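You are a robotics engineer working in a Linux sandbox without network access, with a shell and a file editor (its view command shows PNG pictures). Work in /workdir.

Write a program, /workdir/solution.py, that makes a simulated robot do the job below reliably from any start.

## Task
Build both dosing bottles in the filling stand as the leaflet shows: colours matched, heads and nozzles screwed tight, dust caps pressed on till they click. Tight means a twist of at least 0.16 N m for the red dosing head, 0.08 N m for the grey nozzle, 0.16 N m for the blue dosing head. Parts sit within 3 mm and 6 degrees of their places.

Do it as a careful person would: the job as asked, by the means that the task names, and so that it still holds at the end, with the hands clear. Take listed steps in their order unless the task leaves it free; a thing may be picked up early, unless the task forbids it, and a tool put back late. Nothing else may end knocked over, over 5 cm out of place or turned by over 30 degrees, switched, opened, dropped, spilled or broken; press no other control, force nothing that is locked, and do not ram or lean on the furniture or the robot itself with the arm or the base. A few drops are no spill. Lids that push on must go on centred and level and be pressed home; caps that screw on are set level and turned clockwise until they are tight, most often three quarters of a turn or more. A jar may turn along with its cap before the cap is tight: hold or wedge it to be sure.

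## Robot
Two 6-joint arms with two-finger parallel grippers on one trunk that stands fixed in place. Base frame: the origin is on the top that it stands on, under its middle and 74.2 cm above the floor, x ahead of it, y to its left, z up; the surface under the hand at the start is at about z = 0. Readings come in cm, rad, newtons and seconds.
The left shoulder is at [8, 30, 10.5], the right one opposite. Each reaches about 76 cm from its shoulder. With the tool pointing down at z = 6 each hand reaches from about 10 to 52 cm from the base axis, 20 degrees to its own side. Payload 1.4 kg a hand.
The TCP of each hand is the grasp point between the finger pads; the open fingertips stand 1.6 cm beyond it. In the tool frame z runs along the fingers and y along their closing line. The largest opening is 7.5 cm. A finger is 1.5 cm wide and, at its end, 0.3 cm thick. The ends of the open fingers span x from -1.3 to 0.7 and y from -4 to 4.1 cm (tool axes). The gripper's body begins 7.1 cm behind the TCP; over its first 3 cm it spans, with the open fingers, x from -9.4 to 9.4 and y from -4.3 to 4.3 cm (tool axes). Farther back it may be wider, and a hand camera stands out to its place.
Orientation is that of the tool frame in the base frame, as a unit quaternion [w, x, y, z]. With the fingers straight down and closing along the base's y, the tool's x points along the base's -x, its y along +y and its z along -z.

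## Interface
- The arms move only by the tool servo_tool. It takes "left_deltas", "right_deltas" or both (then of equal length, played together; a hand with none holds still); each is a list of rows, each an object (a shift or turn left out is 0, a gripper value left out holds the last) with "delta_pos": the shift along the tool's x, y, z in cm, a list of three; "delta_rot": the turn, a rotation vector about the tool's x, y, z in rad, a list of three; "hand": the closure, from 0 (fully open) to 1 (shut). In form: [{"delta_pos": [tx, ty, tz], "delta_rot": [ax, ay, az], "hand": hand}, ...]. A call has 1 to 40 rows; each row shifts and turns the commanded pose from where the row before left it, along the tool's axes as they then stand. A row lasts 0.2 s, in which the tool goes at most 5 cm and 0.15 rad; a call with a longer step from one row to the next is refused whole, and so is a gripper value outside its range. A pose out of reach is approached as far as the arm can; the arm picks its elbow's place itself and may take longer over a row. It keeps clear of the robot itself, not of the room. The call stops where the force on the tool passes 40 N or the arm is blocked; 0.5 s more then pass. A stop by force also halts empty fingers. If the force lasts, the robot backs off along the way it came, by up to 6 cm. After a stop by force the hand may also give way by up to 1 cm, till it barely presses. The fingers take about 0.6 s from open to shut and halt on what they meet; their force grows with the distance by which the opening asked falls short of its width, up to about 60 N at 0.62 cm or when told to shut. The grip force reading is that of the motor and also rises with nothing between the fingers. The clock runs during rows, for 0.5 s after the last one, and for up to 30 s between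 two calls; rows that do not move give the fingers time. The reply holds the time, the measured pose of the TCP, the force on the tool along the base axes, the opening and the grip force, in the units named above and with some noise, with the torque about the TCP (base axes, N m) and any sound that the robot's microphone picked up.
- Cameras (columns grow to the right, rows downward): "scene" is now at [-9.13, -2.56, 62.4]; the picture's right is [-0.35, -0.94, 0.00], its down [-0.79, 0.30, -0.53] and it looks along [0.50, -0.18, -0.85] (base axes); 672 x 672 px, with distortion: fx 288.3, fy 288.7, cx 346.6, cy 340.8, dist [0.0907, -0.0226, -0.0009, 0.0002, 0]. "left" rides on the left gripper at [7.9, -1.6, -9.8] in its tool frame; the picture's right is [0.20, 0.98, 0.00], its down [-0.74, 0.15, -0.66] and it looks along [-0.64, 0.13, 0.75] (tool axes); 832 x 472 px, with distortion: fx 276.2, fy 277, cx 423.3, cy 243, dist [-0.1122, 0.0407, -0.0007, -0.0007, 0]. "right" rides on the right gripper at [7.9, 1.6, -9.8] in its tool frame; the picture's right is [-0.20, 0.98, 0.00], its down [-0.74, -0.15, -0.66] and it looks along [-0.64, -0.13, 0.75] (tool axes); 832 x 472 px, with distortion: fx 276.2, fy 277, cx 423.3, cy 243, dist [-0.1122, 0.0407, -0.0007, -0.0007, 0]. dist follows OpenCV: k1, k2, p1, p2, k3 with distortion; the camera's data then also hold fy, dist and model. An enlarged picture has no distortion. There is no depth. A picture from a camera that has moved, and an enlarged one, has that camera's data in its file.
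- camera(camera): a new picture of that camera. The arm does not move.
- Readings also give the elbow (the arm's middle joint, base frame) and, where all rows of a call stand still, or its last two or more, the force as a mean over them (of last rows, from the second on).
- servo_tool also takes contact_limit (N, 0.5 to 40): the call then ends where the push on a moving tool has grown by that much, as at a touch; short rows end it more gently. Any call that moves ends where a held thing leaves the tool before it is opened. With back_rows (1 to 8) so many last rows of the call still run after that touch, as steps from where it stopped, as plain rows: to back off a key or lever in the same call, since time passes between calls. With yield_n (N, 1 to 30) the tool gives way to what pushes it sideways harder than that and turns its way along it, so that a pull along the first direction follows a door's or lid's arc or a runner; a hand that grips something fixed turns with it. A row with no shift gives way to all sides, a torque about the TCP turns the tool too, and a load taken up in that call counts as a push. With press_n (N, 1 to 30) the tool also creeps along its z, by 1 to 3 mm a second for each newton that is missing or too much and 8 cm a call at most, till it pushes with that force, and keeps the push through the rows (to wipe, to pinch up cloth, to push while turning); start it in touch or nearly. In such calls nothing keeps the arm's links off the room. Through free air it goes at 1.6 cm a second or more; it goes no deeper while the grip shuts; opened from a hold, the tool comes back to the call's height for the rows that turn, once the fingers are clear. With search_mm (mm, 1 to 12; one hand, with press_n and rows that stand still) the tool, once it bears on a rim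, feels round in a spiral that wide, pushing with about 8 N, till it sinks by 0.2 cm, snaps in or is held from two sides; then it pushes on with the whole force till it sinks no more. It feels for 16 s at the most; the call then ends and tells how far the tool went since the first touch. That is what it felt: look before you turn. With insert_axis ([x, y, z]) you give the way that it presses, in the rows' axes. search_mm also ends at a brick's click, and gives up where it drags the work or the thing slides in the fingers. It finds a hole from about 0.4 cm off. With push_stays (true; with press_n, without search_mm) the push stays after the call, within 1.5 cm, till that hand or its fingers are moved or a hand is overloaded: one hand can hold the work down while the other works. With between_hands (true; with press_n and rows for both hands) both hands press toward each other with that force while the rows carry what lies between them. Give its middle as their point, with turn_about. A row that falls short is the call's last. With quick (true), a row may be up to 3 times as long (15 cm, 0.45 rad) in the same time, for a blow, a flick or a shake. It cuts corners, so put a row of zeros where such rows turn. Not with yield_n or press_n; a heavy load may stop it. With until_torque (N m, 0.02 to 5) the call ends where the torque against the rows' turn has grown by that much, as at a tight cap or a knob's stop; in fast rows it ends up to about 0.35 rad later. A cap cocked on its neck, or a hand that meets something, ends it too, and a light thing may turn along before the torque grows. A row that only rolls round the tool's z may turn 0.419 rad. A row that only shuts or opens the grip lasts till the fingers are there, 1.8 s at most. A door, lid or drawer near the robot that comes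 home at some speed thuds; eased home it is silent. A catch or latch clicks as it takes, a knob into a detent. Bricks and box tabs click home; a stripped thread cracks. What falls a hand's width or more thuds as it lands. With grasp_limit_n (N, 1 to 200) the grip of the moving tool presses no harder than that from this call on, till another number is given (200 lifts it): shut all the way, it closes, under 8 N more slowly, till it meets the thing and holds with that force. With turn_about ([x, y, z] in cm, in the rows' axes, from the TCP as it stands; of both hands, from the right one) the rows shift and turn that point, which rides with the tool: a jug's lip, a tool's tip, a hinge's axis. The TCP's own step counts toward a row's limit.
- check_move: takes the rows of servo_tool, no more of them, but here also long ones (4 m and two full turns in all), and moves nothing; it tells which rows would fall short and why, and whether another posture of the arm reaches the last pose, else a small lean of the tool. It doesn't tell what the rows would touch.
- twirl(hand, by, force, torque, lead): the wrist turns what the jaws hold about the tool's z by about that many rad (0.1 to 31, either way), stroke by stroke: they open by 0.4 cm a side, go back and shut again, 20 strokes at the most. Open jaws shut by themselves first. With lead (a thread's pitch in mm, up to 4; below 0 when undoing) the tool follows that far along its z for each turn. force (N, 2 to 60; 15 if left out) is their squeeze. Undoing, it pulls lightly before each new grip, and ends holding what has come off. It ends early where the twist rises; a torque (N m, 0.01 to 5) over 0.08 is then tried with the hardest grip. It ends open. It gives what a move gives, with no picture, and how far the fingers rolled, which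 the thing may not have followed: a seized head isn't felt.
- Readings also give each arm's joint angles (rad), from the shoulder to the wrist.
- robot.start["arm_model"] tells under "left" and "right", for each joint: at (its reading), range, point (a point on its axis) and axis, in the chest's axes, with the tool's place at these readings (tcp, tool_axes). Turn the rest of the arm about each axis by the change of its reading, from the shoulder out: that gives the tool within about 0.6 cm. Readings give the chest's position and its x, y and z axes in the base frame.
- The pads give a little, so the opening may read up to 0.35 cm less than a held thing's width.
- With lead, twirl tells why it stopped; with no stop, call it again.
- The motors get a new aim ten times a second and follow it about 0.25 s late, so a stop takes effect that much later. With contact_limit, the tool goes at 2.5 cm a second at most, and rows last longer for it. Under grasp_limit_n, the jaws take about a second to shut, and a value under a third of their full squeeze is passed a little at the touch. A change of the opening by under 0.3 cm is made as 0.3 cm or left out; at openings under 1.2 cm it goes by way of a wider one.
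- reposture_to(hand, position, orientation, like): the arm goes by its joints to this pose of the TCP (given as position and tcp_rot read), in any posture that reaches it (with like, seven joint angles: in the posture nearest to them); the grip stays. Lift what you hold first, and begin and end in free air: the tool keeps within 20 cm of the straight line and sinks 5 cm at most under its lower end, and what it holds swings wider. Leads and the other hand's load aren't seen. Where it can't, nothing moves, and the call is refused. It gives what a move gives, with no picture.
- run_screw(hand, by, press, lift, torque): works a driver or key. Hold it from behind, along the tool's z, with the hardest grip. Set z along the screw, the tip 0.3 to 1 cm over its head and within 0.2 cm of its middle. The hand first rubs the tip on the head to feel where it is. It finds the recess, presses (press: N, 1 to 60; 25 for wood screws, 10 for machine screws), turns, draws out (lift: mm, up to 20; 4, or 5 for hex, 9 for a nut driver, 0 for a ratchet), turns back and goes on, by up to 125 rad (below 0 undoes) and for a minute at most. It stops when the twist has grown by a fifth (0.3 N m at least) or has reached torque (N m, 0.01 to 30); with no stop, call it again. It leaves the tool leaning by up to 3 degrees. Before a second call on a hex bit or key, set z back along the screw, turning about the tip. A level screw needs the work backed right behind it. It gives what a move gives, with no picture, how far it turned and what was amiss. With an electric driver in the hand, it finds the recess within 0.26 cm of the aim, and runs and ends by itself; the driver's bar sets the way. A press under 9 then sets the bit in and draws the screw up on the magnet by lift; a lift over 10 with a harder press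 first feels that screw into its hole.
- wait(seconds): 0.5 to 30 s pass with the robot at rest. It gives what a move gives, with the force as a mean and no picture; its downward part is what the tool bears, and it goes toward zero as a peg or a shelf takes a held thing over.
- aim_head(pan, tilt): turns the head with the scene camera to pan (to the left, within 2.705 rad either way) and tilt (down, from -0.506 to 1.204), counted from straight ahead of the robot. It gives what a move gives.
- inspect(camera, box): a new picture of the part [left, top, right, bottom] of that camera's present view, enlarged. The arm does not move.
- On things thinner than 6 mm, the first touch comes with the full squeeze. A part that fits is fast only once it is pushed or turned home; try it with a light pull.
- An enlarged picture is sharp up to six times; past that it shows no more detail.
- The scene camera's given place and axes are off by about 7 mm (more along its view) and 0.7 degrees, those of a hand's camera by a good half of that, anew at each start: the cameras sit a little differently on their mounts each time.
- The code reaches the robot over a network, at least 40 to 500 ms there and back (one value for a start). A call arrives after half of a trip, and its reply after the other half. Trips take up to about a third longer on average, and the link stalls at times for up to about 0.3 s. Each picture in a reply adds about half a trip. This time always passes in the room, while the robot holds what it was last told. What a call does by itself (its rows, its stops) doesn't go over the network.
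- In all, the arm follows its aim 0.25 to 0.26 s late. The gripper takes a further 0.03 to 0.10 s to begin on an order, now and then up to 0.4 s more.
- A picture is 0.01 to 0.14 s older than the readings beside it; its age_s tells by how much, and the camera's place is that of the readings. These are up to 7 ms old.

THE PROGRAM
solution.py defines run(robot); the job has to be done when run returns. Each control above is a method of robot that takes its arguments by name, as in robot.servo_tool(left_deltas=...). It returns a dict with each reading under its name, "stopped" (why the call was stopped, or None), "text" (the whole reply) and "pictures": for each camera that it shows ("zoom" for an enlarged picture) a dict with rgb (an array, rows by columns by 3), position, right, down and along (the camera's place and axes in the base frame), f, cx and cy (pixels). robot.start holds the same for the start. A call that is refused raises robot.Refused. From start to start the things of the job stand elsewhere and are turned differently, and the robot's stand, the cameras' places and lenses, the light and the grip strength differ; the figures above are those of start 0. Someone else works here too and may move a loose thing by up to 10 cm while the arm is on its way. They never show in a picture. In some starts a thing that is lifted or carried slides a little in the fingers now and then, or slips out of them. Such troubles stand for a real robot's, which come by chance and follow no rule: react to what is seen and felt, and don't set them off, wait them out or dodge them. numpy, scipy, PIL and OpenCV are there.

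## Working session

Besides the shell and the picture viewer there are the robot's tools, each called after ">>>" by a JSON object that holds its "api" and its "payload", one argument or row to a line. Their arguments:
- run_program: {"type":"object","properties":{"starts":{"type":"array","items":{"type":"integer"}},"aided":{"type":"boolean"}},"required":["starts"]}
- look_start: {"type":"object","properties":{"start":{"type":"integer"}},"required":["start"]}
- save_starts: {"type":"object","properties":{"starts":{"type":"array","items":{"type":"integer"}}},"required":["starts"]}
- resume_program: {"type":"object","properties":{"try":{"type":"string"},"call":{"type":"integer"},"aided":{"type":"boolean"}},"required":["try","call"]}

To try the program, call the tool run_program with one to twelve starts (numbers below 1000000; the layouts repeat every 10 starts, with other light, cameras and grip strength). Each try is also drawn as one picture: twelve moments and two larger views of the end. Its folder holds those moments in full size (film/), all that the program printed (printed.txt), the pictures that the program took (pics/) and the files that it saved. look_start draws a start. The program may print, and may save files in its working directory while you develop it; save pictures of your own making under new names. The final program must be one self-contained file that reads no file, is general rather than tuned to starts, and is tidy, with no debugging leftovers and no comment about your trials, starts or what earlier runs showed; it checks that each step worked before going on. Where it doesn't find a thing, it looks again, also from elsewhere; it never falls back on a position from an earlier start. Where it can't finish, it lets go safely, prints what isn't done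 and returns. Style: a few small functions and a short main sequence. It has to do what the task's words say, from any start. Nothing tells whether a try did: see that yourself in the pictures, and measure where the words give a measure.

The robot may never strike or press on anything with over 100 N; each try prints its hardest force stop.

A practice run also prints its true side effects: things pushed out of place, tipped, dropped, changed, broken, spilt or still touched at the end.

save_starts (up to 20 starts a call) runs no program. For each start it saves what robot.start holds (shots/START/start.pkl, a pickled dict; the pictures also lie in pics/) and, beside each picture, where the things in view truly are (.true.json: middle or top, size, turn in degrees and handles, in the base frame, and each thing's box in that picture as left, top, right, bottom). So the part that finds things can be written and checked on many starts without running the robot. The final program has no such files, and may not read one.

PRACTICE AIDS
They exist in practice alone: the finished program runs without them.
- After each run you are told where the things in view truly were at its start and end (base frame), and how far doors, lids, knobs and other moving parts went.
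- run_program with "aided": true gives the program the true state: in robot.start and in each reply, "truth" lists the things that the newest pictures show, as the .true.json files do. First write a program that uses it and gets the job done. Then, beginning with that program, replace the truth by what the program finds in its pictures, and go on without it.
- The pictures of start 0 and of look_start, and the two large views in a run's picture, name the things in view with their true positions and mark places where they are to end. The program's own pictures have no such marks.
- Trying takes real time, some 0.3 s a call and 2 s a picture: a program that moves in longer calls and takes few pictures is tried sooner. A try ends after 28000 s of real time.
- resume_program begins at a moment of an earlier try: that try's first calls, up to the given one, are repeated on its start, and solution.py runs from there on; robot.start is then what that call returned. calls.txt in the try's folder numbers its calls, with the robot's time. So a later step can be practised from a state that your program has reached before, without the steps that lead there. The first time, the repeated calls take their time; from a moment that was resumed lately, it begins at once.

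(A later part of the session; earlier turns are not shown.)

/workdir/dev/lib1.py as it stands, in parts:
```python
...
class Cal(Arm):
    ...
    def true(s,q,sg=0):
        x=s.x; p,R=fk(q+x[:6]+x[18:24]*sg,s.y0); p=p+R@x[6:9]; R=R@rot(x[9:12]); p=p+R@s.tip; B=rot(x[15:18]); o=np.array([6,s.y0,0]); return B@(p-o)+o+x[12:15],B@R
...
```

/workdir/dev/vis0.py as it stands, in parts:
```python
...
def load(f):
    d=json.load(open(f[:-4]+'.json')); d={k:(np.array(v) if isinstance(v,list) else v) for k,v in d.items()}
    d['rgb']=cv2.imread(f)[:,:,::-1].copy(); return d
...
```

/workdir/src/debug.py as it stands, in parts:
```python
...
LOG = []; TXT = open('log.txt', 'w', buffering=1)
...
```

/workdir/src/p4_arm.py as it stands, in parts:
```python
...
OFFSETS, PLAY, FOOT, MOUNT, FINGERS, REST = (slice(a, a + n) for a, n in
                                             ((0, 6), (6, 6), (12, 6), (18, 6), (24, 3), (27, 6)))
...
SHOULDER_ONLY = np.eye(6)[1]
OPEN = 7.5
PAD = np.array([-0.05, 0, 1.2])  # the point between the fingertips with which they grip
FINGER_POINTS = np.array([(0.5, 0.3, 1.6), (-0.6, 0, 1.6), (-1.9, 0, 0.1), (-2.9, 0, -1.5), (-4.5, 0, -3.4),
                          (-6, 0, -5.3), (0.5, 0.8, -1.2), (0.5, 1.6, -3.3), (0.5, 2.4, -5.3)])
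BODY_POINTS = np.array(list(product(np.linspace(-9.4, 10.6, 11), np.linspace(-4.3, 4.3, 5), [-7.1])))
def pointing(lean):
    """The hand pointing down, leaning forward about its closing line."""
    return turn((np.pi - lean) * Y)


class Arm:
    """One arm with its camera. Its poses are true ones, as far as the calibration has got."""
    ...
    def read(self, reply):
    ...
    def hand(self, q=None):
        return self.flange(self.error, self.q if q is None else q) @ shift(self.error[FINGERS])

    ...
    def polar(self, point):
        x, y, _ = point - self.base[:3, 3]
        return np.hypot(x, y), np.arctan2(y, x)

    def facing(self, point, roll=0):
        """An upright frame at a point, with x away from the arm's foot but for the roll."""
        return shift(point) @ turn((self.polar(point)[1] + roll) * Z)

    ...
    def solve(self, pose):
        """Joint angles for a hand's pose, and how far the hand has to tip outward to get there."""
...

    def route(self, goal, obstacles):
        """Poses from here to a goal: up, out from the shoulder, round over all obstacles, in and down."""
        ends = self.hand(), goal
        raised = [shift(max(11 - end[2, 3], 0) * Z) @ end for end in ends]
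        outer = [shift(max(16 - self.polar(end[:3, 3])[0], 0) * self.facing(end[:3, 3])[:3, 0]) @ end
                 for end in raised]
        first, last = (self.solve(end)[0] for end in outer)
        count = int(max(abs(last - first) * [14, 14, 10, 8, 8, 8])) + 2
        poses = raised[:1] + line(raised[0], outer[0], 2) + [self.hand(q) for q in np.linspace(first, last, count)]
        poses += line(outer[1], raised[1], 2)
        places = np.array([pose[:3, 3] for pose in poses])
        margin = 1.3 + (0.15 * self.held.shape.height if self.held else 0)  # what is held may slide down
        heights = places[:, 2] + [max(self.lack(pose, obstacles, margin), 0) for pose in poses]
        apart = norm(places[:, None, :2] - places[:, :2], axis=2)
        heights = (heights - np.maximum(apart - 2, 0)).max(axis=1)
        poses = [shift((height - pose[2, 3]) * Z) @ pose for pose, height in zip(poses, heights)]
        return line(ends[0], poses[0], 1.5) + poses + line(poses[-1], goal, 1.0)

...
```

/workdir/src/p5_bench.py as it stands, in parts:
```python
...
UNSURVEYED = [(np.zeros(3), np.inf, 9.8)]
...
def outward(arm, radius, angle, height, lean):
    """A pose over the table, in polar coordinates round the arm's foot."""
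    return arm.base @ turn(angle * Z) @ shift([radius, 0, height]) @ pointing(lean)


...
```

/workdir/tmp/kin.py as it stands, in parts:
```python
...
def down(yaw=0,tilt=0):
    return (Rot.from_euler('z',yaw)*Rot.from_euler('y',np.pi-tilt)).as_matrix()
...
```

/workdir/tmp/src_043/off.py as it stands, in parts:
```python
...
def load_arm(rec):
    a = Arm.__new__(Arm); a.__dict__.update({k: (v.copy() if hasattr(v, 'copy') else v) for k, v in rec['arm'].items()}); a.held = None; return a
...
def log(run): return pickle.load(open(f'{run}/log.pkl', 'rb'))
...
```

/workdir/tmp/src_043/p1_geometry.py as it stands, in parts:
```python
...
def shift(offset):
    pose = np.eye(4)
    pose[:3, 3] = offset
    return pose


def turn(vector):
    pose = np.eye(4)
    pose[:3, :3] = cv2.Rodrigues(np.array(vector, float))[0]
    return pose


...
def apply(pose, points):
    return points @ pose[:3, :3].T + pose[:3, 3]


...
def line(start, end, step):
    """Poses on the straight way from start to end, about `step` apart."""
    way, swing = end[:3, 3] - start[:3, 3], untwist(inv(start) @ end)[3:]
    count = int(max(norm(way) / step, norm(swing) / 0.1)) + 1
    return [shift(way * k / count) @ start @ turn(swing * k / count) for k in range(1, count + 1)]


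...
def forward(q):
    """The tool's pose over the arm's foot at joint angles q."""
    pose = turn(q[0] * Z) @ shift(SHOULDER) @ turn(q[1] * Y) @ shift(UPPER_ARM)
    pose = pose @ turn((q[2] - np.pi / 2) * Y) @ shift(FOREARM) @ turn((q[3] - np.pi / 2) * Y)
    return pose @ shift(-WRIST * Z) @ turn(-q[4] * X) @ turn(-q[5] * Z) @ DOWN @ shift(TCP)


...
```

>>> {"api": "run_program", "payload": {
  "starts": [0],
  "aided": true
}}

```text
start 0: the program ran to its end; ended at 162 s after 476 calls; force stops 0; side effects: none; picture: runs/047_start0/film.png
truly, at the start (base frame, cm): filling stand middle [23.2, -17.7, 1.4], turned -76.0 degrees; iron oxide bottle middle [17.3, 16.9, 5.0], turned -91.0 degrees; pin guide middle [10.5, 4.9, 1.5], turned -91.0 degrees; dosing pin middle [17.4, 10.9, 3.0], turned -91.0 degrees; hanger collar middle [10.7, 16.9, 0.8], turned -91.0 degrees; cobalt oxide bottle middle [23.9, -55.3, 5.0], turned -88.0 degrees; pin guide middle [16.9, -43.6, 1.5], turned -88.0 degrees; dosing pin middle [23.9, -49.4, 3.0], turned -88.0 degrees; hanger collar middle [17.3, -55.6, 0.8], turned -88.0 degrees; red dosing head middle [17.1, -1.1, 3.1], turned 89.0 degrees; grey nozzle middle [10.5, -1.1, 1.7], turned 89.0 degrees; red dust cap middle [10.6, 10.9, 2.5], turned 89.0 degrees; blue dosing head middle [23.3, -37.4, 3.1], turned 92.0 degrees; grey nozzle middle [16.7, -37.6, 1.7], turned 92.0 degrees; blue dust cap middle [17.1, -49.6, 2.5], turned 92.0 degrees; towel middle [32.5, 38.2, 1.7], its own corners [[28.6, 30.9, 0.1], [24.9, 40.5, 0.1], [29.6, 52.8, 0.1], [45.9, 35.1, 0.1]], 34% lying open
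truly, at the end (base frame, cm): filling stand middle [23.2, -17.7, 1.4], turned -76.0 degrees; iron oxide bottle middle [17.3, 16.9, 5.0], turned -91.0 degrees; pin guide middle [10.5, 4.9, 1.5], turned -91.0 degrees; dosing pin middle [17.4, 10.9, 3.0], turned -91.0 degrees; hanger collar middle [10.7, 16.9, 0.8], turned -91.0 degrees; cobalt oxide bottle middle [23.9, -55.3, 5.0], turned -88.0 degrees; pin guide middle [16.9, -43.6, 1.5], turned -88.0 degrees; dosing pin middle [23.9, -49.4, 3.0], turned -88.0 degrees; hanger collar middle [17.3, -55.6, 0.8], turned -88.0 degrees; red dosing head middle [17.1, -1.1, 3.1], turned 89.0 degrees; grey nozzle middle [10.5, -1.1, 1.7], turned 89.0 degrees; red dust cap middle [10.6, 10.9, 2.5], turned 89.0 degrees; blue dosing head middle [23.3, -37.4, 3.1], turned 92.0 degrees; grey nozzle middle [16.7, -37.6, 1.7], turned 92.0 degrees; blue dust cap middle [17.1, -49.6, 2.5], turned 92.0 degrees; beige head tray middle [20.4, -46.5, 1.0], turned -88.0 degrees
collar 10.7 16.9  (T tips, N neighbour at margin .3, n at margin .05, A check_move, o fine)
0.00 AAAAAAATTTTTTTTTTTAAAAAAA
0.18 AAAAAAAAAAAAAAAAoooooAAAA
0.32 AAAAAAAAAAAAAAAAooooooAAA
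0.45 AAAAAAAAAAAAAAoooooonnnAA
0.55 AAANNNNAAAAAAooooooNNNNNA
0.70 AAANNNNNAAAAoooooonNNNNno
right hand would fall short: row 5 (row 5: the arm would meet the robot's body; short by 2.0 cm and 0.0 rad; no clear posture reaches the last pose from here; it does with the tool turned by [0.157, 0.209, 0.035] rad about the base axes)
collar 10 18.3  (T tips, N neighbour at margin .3, n at margin .05, A check_move, o fine)
0.00 AAAATTTTTTTTTTTTTTTTTAAAA
0.18 AAAAAAAAAAAAAAAAAAAAAAAAA
0.32 AAAAAAAAAAAAAAAAAoooAAAAA
0.45 AAAAAAAAAAAAAAAAooonnAAAA
0.55 AAANNNNAAAAAAAAooooNNNNNA
0.70 AAANNNNNAAAAAAoooonNNNNAA
right hand would fall short: row 5 (row 5: the arm would meet the robot's body; short by 4.2 cm and 0.017 rad; no clear posture reaches the last pose from here)
collar 12 18.3  (T tips, N neighbour at margin .3, n at margin .05, A check_move, o fine)
0.00 ooATTTTTTTTTTTTTTTTTTTAAA
0.18 AAAAAAAAAAAAAAAAAAoAAAAAA
0.32 AAAAAAAAAAAAAAAAAooooooAA
0.45 AAAAAAAAAAAAAAAAoooonnnnA
0.55 AAANNNNAAAAAAAAoooonNNNNo
0.70 AAAANNNNAAAAAAoooooNNNNno
right hand would fall short: row 5 (row 5: the arm would meet the robot's body; short by 3.8 cm and 0.035 rad; no clear posture reaches the last pose from here; it does with the tool turned by [0.314, 0.401, 0.07] rad about the base axes)
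collar 14 18.3  (T tips, N neighbour at margin .3, n at margin .05, A check_move, o fine)
0.00 oooTTTTTTTTTTTTTTTTTTTAAA
0.18 oooAAAAAAAAAAAAAAAAooAAAo
0.32 oooAAAAAAAAAAAAAooooooono
0.45 oAAAAAAAAAAAAAAooooonnnnn
0.55 AAANNNNNAAAAAAooooooNNNNn
0.70 AAAANNNNAAAAoooooooNNNNNo
right hand would fall short: row 4 (row 4: the arm would meet the robot's body; short by 2.0 cm and 0.017 rad; no clear posture reaches the last pose from here; it does with the tool turned by [0.175, 0.192, 0.035] rad about the base axes)
```

```bash
cd /workdir && python3 - <<'E'
from PIL import Image
import glob
ims=[Image.open(sorted(glob.glob(f'shots/{s}/pics/*scene.png'))[0]).convert('RGB').resize((400,400)) for s in range(10)]
W=Image.new('RGB',(1600,1200))
for i,im in enumerate(ims): W.paste(im,((i%4)*400,(i//4)*400))
W.save('tmp/m.png')
E
```

```text
(no output)
```

View /workdir/tmp/m.png

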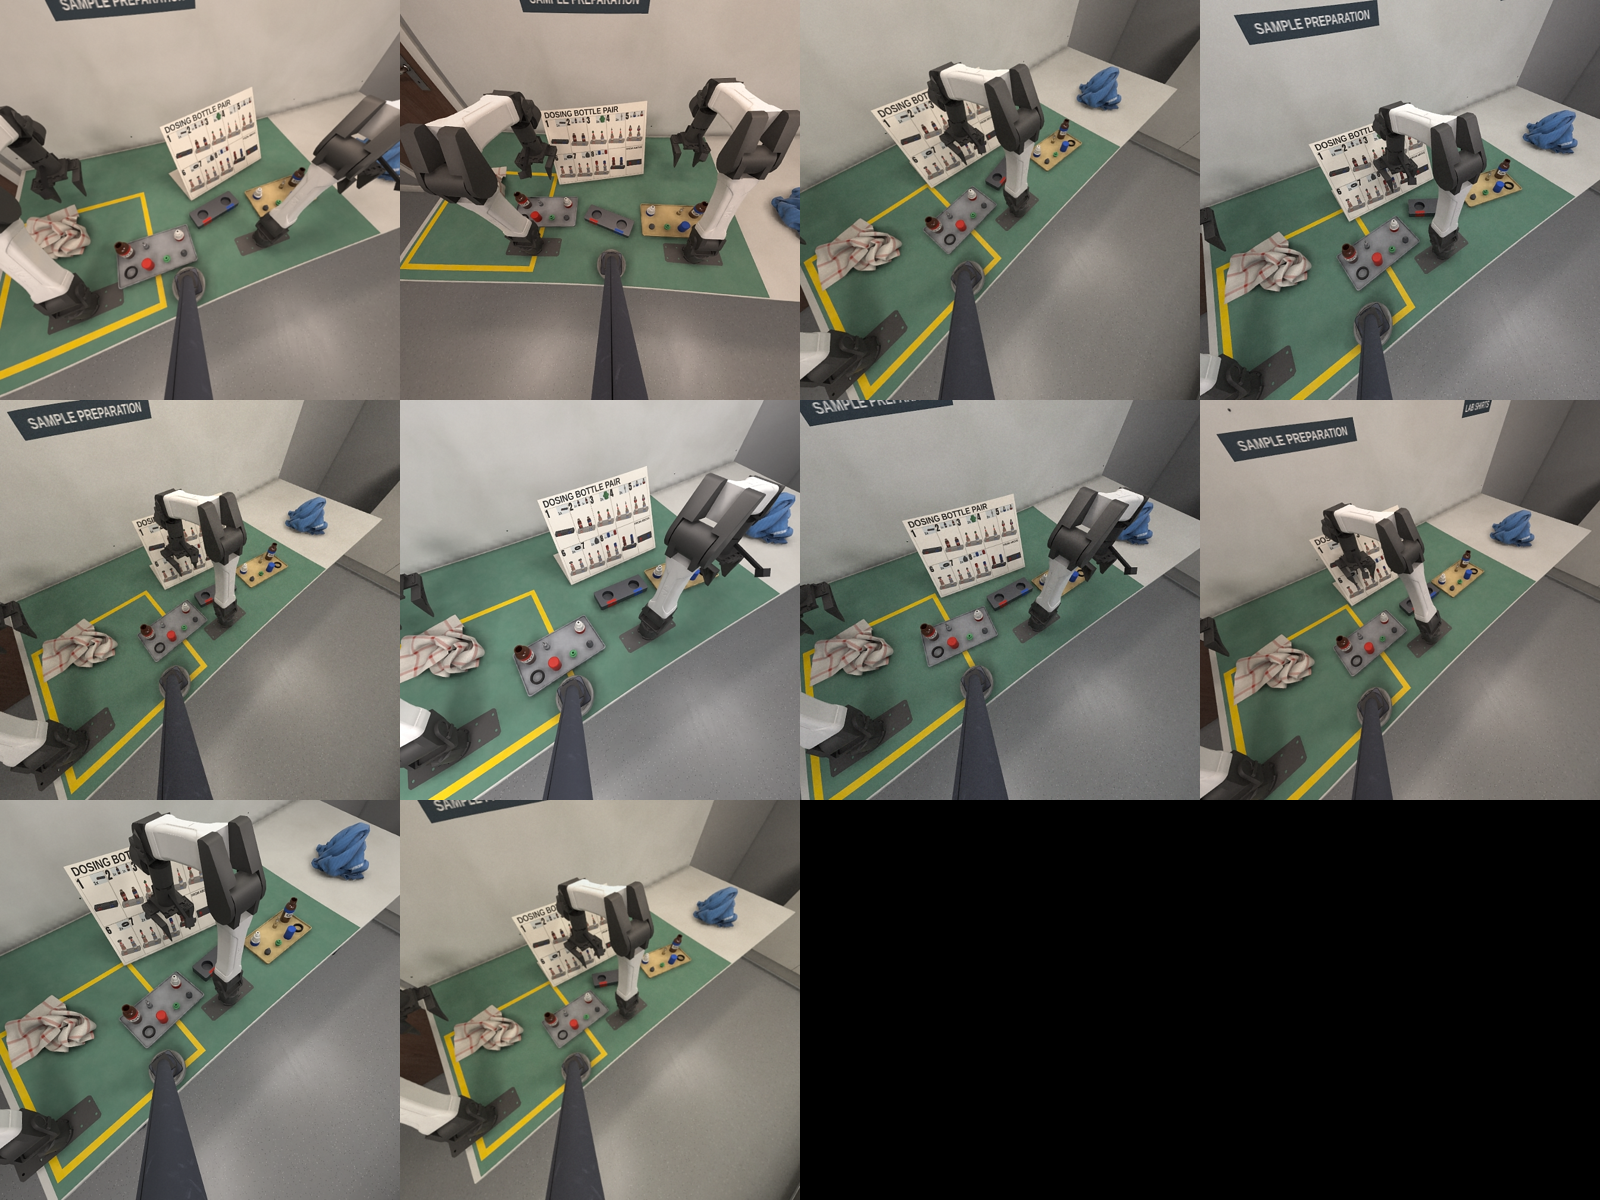

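```bash
cd /workdir && python3 - <<'E'
import json,glob
seen={}
for s in range(20):
    for f in glob.glob(f'shots/{s}/**/*.true.json',recursive=True):
        d=json.load(open(f)); d=d if isinstance(d,list) else d.get('things',d)
        for t in d:
            if 'leaf' in t['name']: seen[s%10]={k:v for k,v in t.items() if k!='box'}
for k in sorted(seen): print(k,seen[k])
E
grep -ho "leaflet middle [^;]*" runs/0*/printed.txt 2>/dev/null | sort | uniq -c | head; cat src/off.py; python3 - <<'E'
import pickle,glob
for f in sorted(glob.glob('/workdir/runs/0[0-4]*/log.pkl')):
    try: L=pickle.load(open(f,'rb'))
    except Exception as e: continue
    for r in L:
        if isinstance(r,dict) and r.get('truth'):
            x=[t for t in r['truth'] if 'leaf' in t['name']]
            if x: print(f.split('/')[3], x[0]['centre'], x[0]['yaw']); break
E
```

```text
3 {'name': 'dosing bottle leaflet', 'centre': [44.6, -28.7, 13.3], 'size': [42.0, 19.3, 26.5], 'yaw': -90.0, 'tilt': 0, 'foot_top_z': [0.0, 26.5]}
7 {'name': 'dosing bottle leaflet', 'centre': [50.3, -33.5, 13.3], 'size': [42.0, 19.3, 26.5], 'yaw': -88.0, 'tilt': 0, 'foot_top_z': [0.0, 26.5]}
8 {'name': 'dosing bottle leaflet', 'centre': [46.6, -31.8, 13.3], 'size': [42.0, 19.3, 26.5], 'yaw': -100.0, 'tilt': 0, 'foot_top_z': [0.0, 26.5]}
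9 {'name': 'dosing bottle leaflet', 'centre': [46.4, -32.1, 13.3], 'size': [42.0, 19.3, 26.5], 'yaw': -93.0, 'tilt': 0, 'foot_top_z': [0.0, 26.5]}
"""offline helpers: exec(open('src/off.py').read())"""
import pickle, json, glob, sys, time, os
exec(''.join(open('/workdir/src/%s.py' % f).read() for f in ('p1_geometry', 'p2_shapes', 'p3_vision', 'p4_arm')))
np.set_printoptions(precision=3, suppress=True, linewidth=220)
sys.path.insert(0, '/workdir/tmp'); from mont import mont
@lru_cache(None)
def pic_files(run):
    calls = [int(l.split()[0]) for l in open(f'{run}/calls.txt') if l.split()[3] in ('camera', 'inspect')]
    files = sorted((os.path.basename(f)[:-4] for f in glob.glob(f'{run}/pics/*.png') if not os.path.basename(f).startswith('000')), key=lambda n: int(n.split('_')[0]))
    return dict(zip(calls, files))
def load_pic(run, name):
    name = pic_files(run)[int(name.split('_')[0])]
    d = json.load(open(f'{run}/pics/{name}.json')); d = {k: (np.array(v) if isinstance(v, list) else v) for k, v in d.items()}
    d['rgb'] = cv2.imread(f'{run}/pics/{name}.png')[:, :, ::-1].copy(); p = Picture(d); p.data = d; return p
def load_arm(rec):
    a = Arm.__new__(Arm); a.__dict__.update({k: (v.copy() if hasattr(v, 'copy') else v) for k, v in rec['arm'].items()}); a.held = None; return a
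def shape_of(d): return Stand() if d[0] == 'stand' else Fingers(d[1]) if d[0] == 'fingers' else lathe(d[1], *d[2])
def load_things(rec): return [Thing(shape_of(d), *rest) for d, *rest in rec['things']]
def log(run): return pickle.load(open(f'{run}/log.pkl', 'rb'))
def draw(pic, uvs, k=1, cols=((0, 255, 255), (255, 0, 255), (255, 255, 0), (0, 128, 255), (0, 255, 0))):
    img = cv2.resize(np.ascontiguousarray(pic.data['rgb'][:, :, ::-1]), None, fx=k, fy=k, interpolation=cv2.INTER_CUBIC); H, W = img.shape[:2]
    for i, uv in enumerate(uvs):
        for u, v in (uv + .5) * k - .5:
            if 0 <= u < W - 1 and 0 <= v < H - 1: img[int(round(v)), int(round(u))] = cols[i % len(cols)]
    return img
def refit(run, rec):
    a = load_arm(rec); pics = [load_pic(run, n) for n in rec['pics']]; return Fit(a, load_things(rec), *pics), pics
def overlay(fit, pic, k=1): return draw(pic, [fit.outline(pic, i)[0] for i in range(len(fit.things))], k)
NAMES = {'iron oxide bottle': ('bottle', 'red'), 'cobalt oxide bottle': ('bottle', 'blue'), 'pin guide': ('guide', None), 'dosing pin': ('pin', None), 'hanger collar': ('collar', None), 'red dosing head': ('head', 'red'), 'blue dosing head': ('head', 'blue'), 'grey nozzle': ('nozzle', None), 'red dust cap': ('cap', 'red'), 'blue dust cap': ('cap', 'blue')}
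def all_truth(L):
    T = {}
    for r in L:
        for t in r.get('truth') or []:
            if t['name'] in NAMES: T[(*NAMES[t['name']], tuple(t['centre']))] = t
    return T
028_start3 [44.6, -28.7, 13.3] -90.0
029_start20 [46.2, -27.6, 13.3] -73.0
029_start21 [49.4, 7.5, 13.3] -78.0
029_start22 [47.5, -32.4, 13.3] -93.0
029_start23 [44.6, -28.7, 13.3] -90.0
029_start24 [43.9, -40.9, 13.3] -97.0
029_start25 [46.8, -36.5, 13.3] -90.0
029_start28 [46.6, -31.8, 13.3] -100.0
029_start29 [46.4, -32.1, 13.3] -93.0
030_start23 [44.6, -28.7, 13.3] -90.0
033_start23 [44.6, -28.7, 13.3] -90.0
033_start25 [46.8, -36.5, 13.3] -90.0
034_start23 [44.6, -28.7, 13.3] -90.0
035_start23 [44.6, -28.7, 13.3] -90.0
035_start25 [46.8, -36.5, 13.3] -90.0
036_start100 [46.2, -27.6, 13.3] -73.0
036_start101 [49.4, 7.5, 13.3] -78.0
036_start102 [47.5, -32.4, 13.3] -93.0
036_start103 [44.6, -28.7, 13.3] -90.0
036_start104 [43.9, -40.9, 13.3] -97.0
036_start105 [46.8, -36.5, 13.3] -90.0
036_start106 [45.4, -25.2, 13.3] -98.0
036_start107 [50.3, -33.5, 13.3] -88.0
036_start108 [46.6, -31.8, 13.3] -100.0
036_start109 [46.4, -32.1, 13.3] -93.0
037_start110 [46.2, -27.6, 13.3] -73.0
037_start111 [49.4, 7.5, 13.3] -78.0
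037_start112 [47.5, -32.4, 13.3] -93.0
037_start113 [44.6, -28.7, 13.3] -90.0
037_start114 [43.9, -40.9, 13.3] -97.0
037_start115 [46.8, -36.5, 13.3] -90.0
037_start116 [45.4, -25.2, 13.3] -98.0
037_start117 [50.3, -33.5, 13.3] -88.0
037_start118 [46.6, -31.8, 13.3] -100.0
037_start119 [46.4, -32.1, 13.3] -93.0
037_start120 [46.2, -27.6, 13.3] -73.0
037_start122 [47.5, -32.4, 13.3] -93.0
041_start150 [46.2, -27.6, 13.3] -73.0
041_start151 [49.4, 7.5, 13.3] -78.0
041_start153 [44.6, -28.7, 13.3] -90.0
041_start155 [46.8, -36.5, 13.3] -90.0
041_start160 [46.2, -27.6, 13.3] -73.0
041_start161 [49.4, 7.5, 13.3] -78.0
042_start153 [44.6, -28.7, 13.3] -90.0
042_start155 [46.8, -36.5, 13.3] -90.0
042_start160 [46.2, -27.6, 13.3] -73.0
042_start161 [49.4, 7.5, 13.3] -78.0
044_start1 [49.4, 7.5, 13.3] -78.0
044_start161 [49.4, 7.5, 13.3] -78.0
045_start182 [47.5, -32.4, 13.3] -93.0
045_start183 [44.6, -28.7, 13.3] -90.0
```

```bash
cd /workdir && cat > tmp/leaf.py <<'E'
exec(open('src/off.py').read())
exec(open('src/p5_bench.py').read())
LEAF={0:(46.2,-27.6,-73),1:(49.4,7.5,-78),2:(47.5,-32.4,-93),3:(44.6,-28.7,-90),4:(43.9,-40.9,-97),5:(46.8,-36.5,-90),6:(45.4,-25.2,-98),7:(50.3,-33.5,-88),8:(46.6,-31.8,-100),9:(46.4,-32.1,-93)}
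PTS=np.vstack([BODY_POINTS,BODY_POINTS-3*Z,[(x,y,-17) for x in(-9.4,9) for y in(-4,4)]]+[(FINGER_POINTS+3.75*Y)*[1,s,1] for s in(1,-1)])
def clear(pose,L,slope=0.5):
    f=shift([L[0],L[1],0])@turn(np.radians(L[2]+90)*Z); p=apply(inv(f)@pose,PTS)
    d=(-9.65+slope*p[:,2]-p[:,0])/np.hypot(1,slope); out=np.hypot(np.maximum(abs(p[:,1])-21,0),np.maximum(p[:,2]-26.5,0))
    return np.where(out>0,np.hypot(d,out),d).min()
for run in sorted(glob.glob(sys.argv[1])):
    s=int(run.split('start')[1]); L=LEAF[s%10]; recs=[r for r in log(run) if 'things' not in r]
    worst=[]
    prev={}
    for r in recs:
        a=load_arm(r); side=a.side
        # nominal frame
        real=lambda q:a.foot@forward(q)
        here=a.hand()
        worst.append((clear(real(a.q),L),'at',r['n'],real(a.q)[:3,3].round()))
        goals=[here]
        if side in prev:
            starts=[('from last',prev[side])]
            if 60<r['n']<135: starts.append(('from park',a.solve(outward(a,30,1.3*np.sign(a.foot[1,3]),15,0.15))[0]))
            for nm,q0 in starts:
                b=load_arm(r); b.q=q0
                try: poses=b.route(here,UNSURVEYED)
                except Trouble: continue
                c=[(clear(real(b.solve(p)[0]),L),nm,r['n'],real(b.solve(p)[0])[:3,3].round()) for p in poses[::2]]
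                worst.append(min(c,key=lambda x:x[0]))
        prev[side]=a.q
    for nm in('at','from last','from park'):
        w=min([x for x in worst if x[1]==nm],key=lambda x:x[0]); print(s,'%s %.1f n%d %s'%(w[1],w[0],w[2],w[3]),end=' | ')
    print()
E
timeout 550 python3 tmp/leaf.py 'runs/043_start17*'
```

```text
170 at 5.3 n90 [ 25. -16.  13.] | 170 from last -3.9 n127 [ 42. -15.  17.] | 170 from park -9.4 n131 [ 46. -11.  14.] | 
171 at 7.4 n475 [25. 20.  3.] | 171 from last 7.8 n475 [25. 20.  4.] | 171 from park 6.8 n75 [ 39. -17.  14.] | 
172 at 8.5 n90 [ 26. -40.  13.] | 172 from last -1.0 n127 [ 40. -32.  13.] | 172 from park 3.2 n127 [ 36. -29.  14.] | 
173 at 7.7 n377 [ 23. -21.   3.] | 173 from last -6.1 n152 [ 43. -35.  14.] | 173 from park 5.4 n105 [ 30. -31.  14.] | 
174 at 10.9 n85 [ 21. -38.  13.] | 174 from last -3.8 n122 [ 41. -36.  13.] | 174 from park -0.7 n122 [ 39. -29.  13.] | 
175 at 8.5 n75 [ 28. -27.  13.] | 175 from last -4.0 n152 [ 43. -28.  13.] | 175 from park 3.1 n105 [ 36. -30.  14.] | 
176 at 6.6 n90 [ 26. -29.  13.] | 176 from last -2.2 n127 [ 39. -27.  14.] | 176 from park -3.8 n131 [ 42. -29.  14.] | 
177 at 12.9 n90 [ 24. -40.  13.] | 177 from last 1.1 n127 [ 40. -28.  13.] | 177 from park 4.3 n131 [ 37. -25.  13.] | 
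178 at 10.0 n90 [ 22. -38.  13.] | 178 from last -0.2 n127 [ 37. -34.  13.] | 178 from park 2.3 n131 [ 36. -29.  13.] | 
179 at 7.5 n90 [ 26. -38.  13.] | 179 from last -1.4 n127 [ 41. -32.  14.] | 179 from park 2.4 n131 [ 37. -32.  14.] | 
```

```bash
cd /workdir && grep -n "glide\|>>\|survey" runs/043_start170/log.txt | sed -n '1,200p' | awk '$2>=95 && $2<=140' | cut -c1-150; sed -n '/^def set_up/,$p' tmp/src_043/p5_bench.py
```

```text
55:  98  158.9    glide  miss [ 0.   -0.14  0.06] tcp [14.64  6.09 14.89] F [ 0.3 -2.5 -1.7] Mz -0.02 open 7.52
56:  99  160.4    glide  miss [ 0.13 -0.02 -0.01] tcp [14.76  6.21 13.32] F [-0.2  2.9  0.8] Mz 0.01 open 7.52
57: 103  169.8    glide  miss [-0.15 -0.1   0.2 ] tcp [12.26 10.04 15.04] F [-0.3 -2.2 -1.8] Mz 0.02 open 7.52
58: 104  171.3    glide  miss [-0.15  0.02  0.12] tcp [12.26 10.15 13.45] F [0.8 2.5 1.2] Mz -0.02 open 7.52
59: 105  171.3    survey bottle [17.5 19.1] head [17.6  0.6] cap [10.9 12.9] guide [10.9  6.8] collar [11.2 18.8] pin [17.8 12.9] nozzle [10.7  0.7]
60: 108  185.0    glide  miss [0.02 0.05 0.  ] tcp [ 22.5  -34.96  14.84] F [1.3 0.9 1. ] Mz -0.03 open 7.52
61: 109  186.4    glide  miss [ 0.03  0.02 -0.01] tcp [ 22.51 -34.99  13.33] F [ 1.6 -0.1  0.8] Mz 0.00 open 7.52
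62: 113  192.7    glide  miss [-0.02  0.06  0.02] tcp [ 18.87 -42.32  14.86] F [-0.3  0.9 -0.6] Mz -0.04 open 7.52
63: 114  194.2    glide  miss [ 0.1  -0.02 -0.03] tcp [ 19.  -42.4  13.3] F [ 0.6 -1.   0.7] Mz -0.04 open 7.52
64: 118  203.2    glide  miss [ 0.07 -0.17 -0.06] tcp [ 21.14 -44.29  14.77] F [-0.3  0.4 -1. ] Mz 0.04 open 7.52
65: 119  204.7    glide  miss [0.04 0.09 0.01] tcp [ 21.1  -44.03  13.34] F [ 0.7 -0.7  0.8] Mz -0.05 open 7.52
66: 120  204.7    survey bottle [ 24.4 -53.8] head [ 23.9 -35.5] cap [ 17.5 -47.8] guide [ 17.3 -41.8] collar [ 17.7 -53.7] pin [ 24.4 -47.7] nozzle [
67: 120  204.7 >> park
68: 122  212.7    glide  miss [ 0.05 -0.05  0.01] tcp [ 15.54 -57.21  14.53] F [-0.3  1.7 -0.7] Mz -0.05 open 7.52
69: 122  212.7 >> put_on red bottle
70: 122  212.7 >> pick red bottle
72: 126  224.4    glide  miss [-0.55 -0.37  0.34] tcp [16.93 18.45 13.29] F [-0.8 -1.  -0.5] Mz 0.03 open 6.32
75: 129  226.9    glide  miss [-0.02  0.04  1.13] tcp [17.62 18.29 12.88] F [-1.2  0.5  0.5] Mz -0.04 open 6.32
76: 130  230.6    glide  miss [ 0.03 -0.01  0.25] tcp [17.68 18.24  5.73] F [0.7 0.6 0.5] Mz -0.01 open 6.32
79: 133  232.9    glide  miss [ 0.09 -0.13 -0.33] tcp [17.54 18.32  4.66] F [ 0.6 -0.7  0.8] Mz 0.02 open 6.32
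82: 138  240.4    glide  miss [-0.02 -0.23 -0.25] tcp [17.48 18.15  7.32] F [-0.7 -3.4 -3.1] Mz 0.01 open 3.88 foot 2.67
83: 138  240.4 >> insert red bottle
def set_up(arms):
    """Finds the stand, calibrates the arms that are needed, and finds the parts."""
    bench = None
    for arm in arms:
        arm.move(shift(2 * Z) @ arm.hand())
        park(arm, UNSURVEYED)
    for manner, arm in product([(7, 17, 0.12), (10, 14, 0.3)], arms):
        if bench and not bench.missing(arm):
            continue
        views = sweep(arm, *manner)
        seen = None if bench and arm in bench.calibrated else find_stand(arm, views)
        if seen is not None:
            bench = bench or Bench(seen, arms)
            if bench.missing(arm):
                calibrate(bench, arm, seen)
        if bench and arm in bench.calibrated:
            find_kits(bench, arm, views)
        park(arm, UNSURVEYED)
    if not bench or any(map(bench.missing, arms)):
        raise Trouble("the stand or the parts were not found")
    return bench
```

View /workdir/runs/043_start170/film.png

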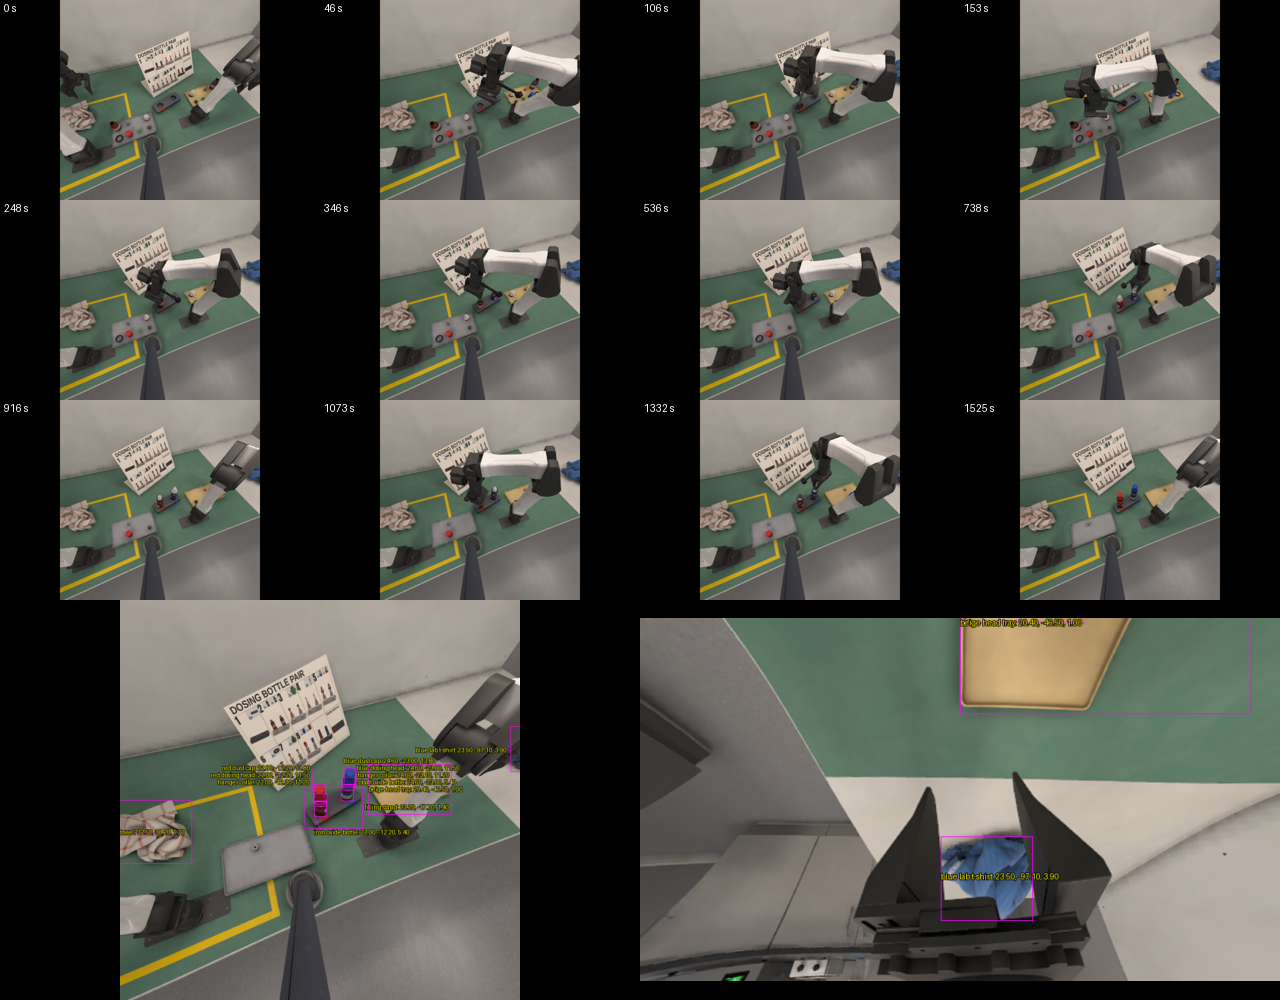

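```bash
cd /workdir && ls runs/043_start170/film; python3 - <<'E'
from PIL import Image, ImageChops, ImageDraw
import glob, numpy as np
runs=sorted(glob.glob('runs/043_start*'))
W=Image.new('RGB',(1600,1200))
for i,r in enumerate(runs):
    fs=sorted(f for f in glob.glob(r+'/film/*') )
    fs=[f for f in fs if Image.open(f).size==Image.open(fs[0]).size]
    a=np.array(Image.open(fs[0]).convert('L').resize((400,400))); b=np.array(Image.open(fs[min(11,len(fs)-1)]).convert('L').resize((400,400)))
    im=Image.fromarray(np.dstack([a,b,b])); ImageDraw.Draw(im).text((5,5),r[-8:],fill=(255,255,0)); W.paste(im,((i%4)*400,(i//4)*400))
W.save('tmp/m.png')
E
python3 - <<'E'
import pickle,glob
for f in sorted(glob.glob('/workdir/runs/0[2-4]*/log.pkl')):
    try: L=pickle.load(open(f,'rb'))
    except Exception as e: continue
    out=[]
    for r in L:
        if isinstance(r,dict) and r.get('truth'):
            x=[t for t in r['truth'] if 'leaf' in t['name']]
            if x:
                v=(tuple(x[0]['centre'][:2]), x[0]['yaw'])
                if not out or out[-1][1]!=v: out.append((r['n'],v))
    if len(out)>1: print(f.split('/')[3], out)
E
```

```text
00_0s.png
01_46s.png
02_106s.png
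03_153s.png
04_248s.png
05_346s.png
06_536s.png
07_738s.png
08_916s.png
09_1073s.png
10_1332s.png
11_1525s.png
029_start20 [(14, ((46.2, -27.6), -73.0)), (71, ((46.3, -27.5), -74.0))]
036_start100 [(26, ((46.2, -27.6), -73.0)), (127, ((48.7, -12.9), -68.0))]
037_start110 [(23, ((46.2, -27.6), -73.0)), (127, ((48.0, -9.8), -64.0))]
037_start120 [(23, ((46.2, -27.6), -73.0)), (146, ((48.3, -10.8), -66.0))]
041_start151 [(104, ((49.4, 7.5), -78.0)), (684, ((53.2, -0.2), -86.0))]
041_start155 [(20, ((46.8, -36.5), -90.0)), (202, ((47.9, -35.8), -91.0))]
041_start161 [(104, ((49.4, 7.5), -78.0)), (584, ((52.7, 5.0), -86.0))]
042_start155 [(20, ((46.8, -36.5), -90.0)), (200, ((47.8, -35.8), -91.0))]
042_start160 [(23, ((46.2, -27.6), -73.0)), (233, ((54.5, -15.9), -65.0))]
042_start161 [(104, ((49.4, 7.5), -78.0)), (1120, ((50.0, 7.6), -80.0))]
```

View /workdir/tmp/m.png

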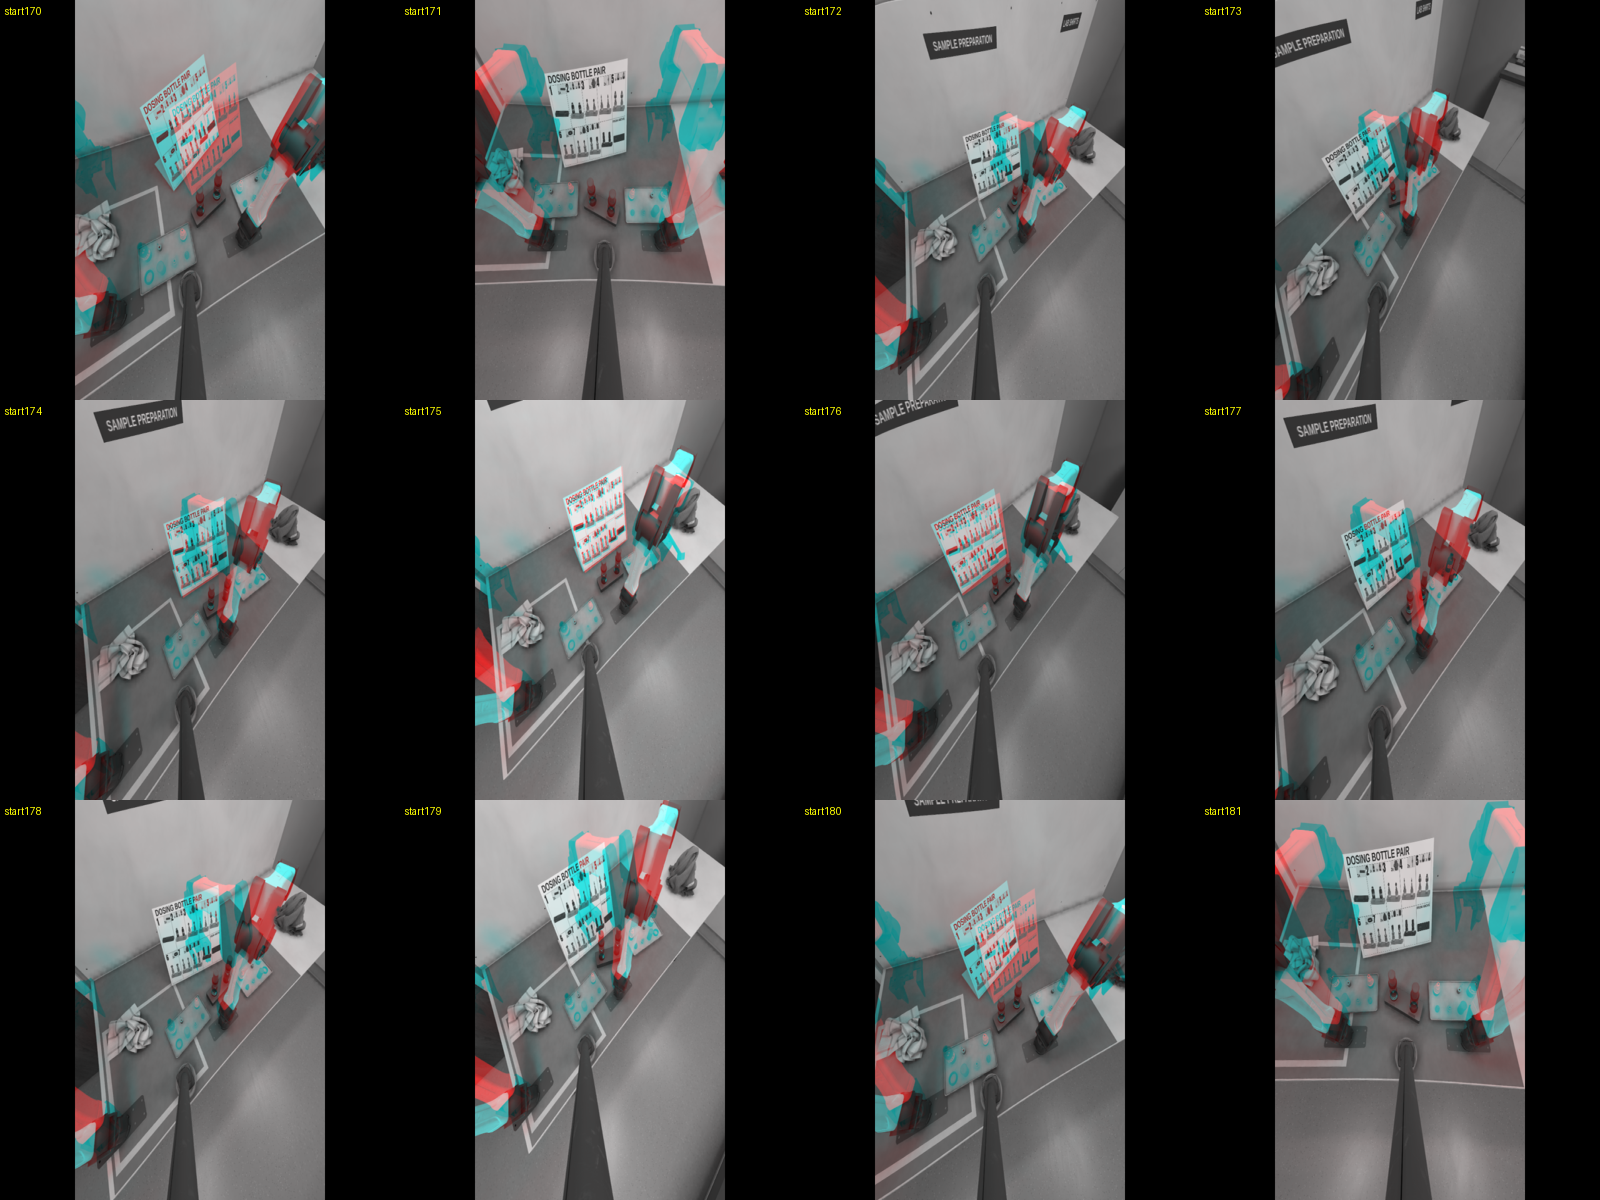

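```bash
cd /workdir && python3 - <<'E'
p='src/p4_arm.py'; s=open(p).read()
a=s.index("    def route(self"); b=s.index("        places = np.array([pose[:3, 3] for pose in poses])")
s=s[:a]+'''    def at_radius(self, pose, radius):
        """The pose, shifted toward or away from the arm's foot."""
        return shift((radius - self.polar(pose[:3, 3])[0]) * self.facing(pose[:3, 3])[:3, 0]) @ pose

    def route(self, goal, obstacles):
        """Poses from here to a goal: up, across over all obstacles, and down.

        The way across is straight, so as to stay over the work, but for a bend round the arm's foot.
        """
        ends = self.hand(), goal
        raised = [shift(max(11 - end[2, 3], 0) * Z) @ end for end in ends]
        radii, angles = np.transpose([self.polar(end[:3, 3]) for end in ends])
        radii, swing = np.maximum(radii, BEND), np.ptp(angles) / np.pi
        first, last = (self.solve(self.at_radius(end, radius))[0] for end, radius in zip(raised, radii))
        poses = raised[:1]
        for share in np.linspace(0, 1, int(max(abs(last - first) * 10)) + 2):
            shares = np.array([1 - share, share])
            straight = np.sinc(swing) / np.sum(shares * np.sinc(shares * swing) / radii)
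            poses += line(poses[-1], self.at_radius(self.hand(shares @ [first, last]), max(straight, BEND)), 2.5)
        poses += line(poses[-1], raised[1], 2)
'''+s[b:]
s=s.replace('''OPEN = 7.5
''','''OPEN = 7.5
BEND = 16  # how near to its foot an arm lets its hand pass
''')
open(p,'w').write(s)
E
cat >> src/debug.py <<'E'
_send = Arm.send
def send(s, commands, *a, **k):
    LOG.append(dict(n=SPY.n, side=s.side, foot=s.foot, path=np.array([s.command, *commands]), pics=[], offsets=s.error[OFFSETS].copy())); return _send(s, commands, *a, **k)
Arm.send = send
E
cat > tmp/route_test.py <<'E'
exec(open('src/off.py').read())
exec(open('src/p5_bench.py').read())
r=[r for r in log('runs/043_start170') if 'things' not in r][60]
a=load_arm(r)
def pose(x,y,z,lean,roll): return a.facing(np.array([x,y,z]),roll)@pointing(lean)
for A,B in (((15,-57,15,.15,0),(17,18,13,.18,0)),((11,18,4,.55,.6),(22,-12,17,.55,0)),((40,-30,13,0,0),(14,-59,15,.15,0)),((16,-28,4,0,-.6),(17,-4,17,0,0)),((20,-20,13,0.1,1.2),(20,-20.01,13,.1,-1.2)),((10,-72,4,.18,0),(20,-43,19,.18,0)),((5,-72,14,.18,0),(3,10,14,.18,0))):
    a.q=a.solve(pose(*A))[0]; P=a.route(pose(*B),UNSURVEYED); q=np.array([a.solve(p)[0] for p in P])
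    print(A,B,len(P),'max step',abs(np.diff(q,axis=0)).max(0).round(2),'tips',max(map(a.tips,P))); print('   ',' '.join('(%.0f %.0f %.0f)'%tuple(p[:3,3]) for p in P[::3]))
E
python3 tmp/route_test.py
```

```text
(15, -57, 15, 0.15, 0) (17, 18, 13, 0.18, 0) 47 max step [0.1  0.19 0.33 0.14 0.   0.01] tips 0.09
    (15 -57 15) (15 -55 15) (15 -49 15) (16 -42 16) (20 -39 16) (22 -35 16) (23 -30 16) (23 -25 16) (22 -21 15) (19 -17 15) (16 -14 14) (16 -8 14) (16 -1 13) (17 6 13) (17 13 13) (17 18 13)
(11, 18, 4, 0.55, 0.6) (22, -12, 17, 0.55, 0) 32 max step [0.03 0.08 0.12 0.06 0.02 0.03] tips 0.0
    (11 18 5) (11 18 10) (11 18 13) (12 14 13) (14 9 14) (16 4 16) (18 -1 17) (19 -5 18) (20 -8 18) (21 -10 18) (22 -12 17)
(40, -30, 13, 0, 0) (14, -59, 15, 0.15, 0) 28 max step [0.09 0.05 0.07 0.02 0.   0.  ] tips 0.0
    (40 -30 13) (39 -31 13) (35 -35 13) (33 -38 14) (30 -41 14) (25 -47 14) (21 -51 15) (18 -54 15) (15 -58 15) (14 -59 15)
(16, -28, 4, 0, -0.6) (17, -4, 17, 0, 0) 39 max step [0.05 0.08 0.06 0.06 0.   0.03] tips 0.0
    (16 -28 5) (16 -28 10) (16 -28 13) (22 -28 13) (23 -26 13) (23 -24 13) (22 -22 14) (22 -20 15) (21 -18 15) (20 -16 16) (19 -13 16) (18 -9 17) (17 -4 17)
(20, -20, 13, 0.1, 1.2) (20, -20.01, 13, 0.1, -1.2) 49 max step [0.01 0.04 0.02 0.02 0.   0.05] tips 0.0
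    (20 -20 13) (21 -19 13) (21 -20 13) (21 -20 13) (21 -20 13) (21 -20 13) (21 -20 13) (21 -20 13) (21 -19 13) (21 -19 13) (21 -19 13) (21 -19 13) (21 -19 13) (21 -19 13) (21 -19 13) (21 -19 13) (20 -20 13)
(10, -72, 4, 0.18, 0) (20, -43, 19, 0.18, 0) 27 max step [0.07 0.12 0.21 0.08 0.   0.  ] tips 0.0
    (10 -72 5) (10 -72 10) (10 -72 13) (11 -68 13) (13 -63 14) (15 -57 16) (17 -53 18) (18 -48 19) (20 -43 19)
(5, -72, 14, 0.18, 0) (3, 10, 14, 0.18, 0) 59 max step [0.1  0.16 0.27 0.11 0.   0.01] tips 0.0
    (5 -72 14) (5 -70 14) (6 -63 14) (7 -56 14) (8 -49 14) (10 -44 14) (14 -43 14) (18 -40 15) (21 -37 15) (23 -32 15) (24 -28 15) (23 -23 15) (21 -19 15) (17 -16 15) (13 -13 14) (9 -12 14) (6 -8 14) (5 -1 14) (4 6 14) (3 10 14)
```

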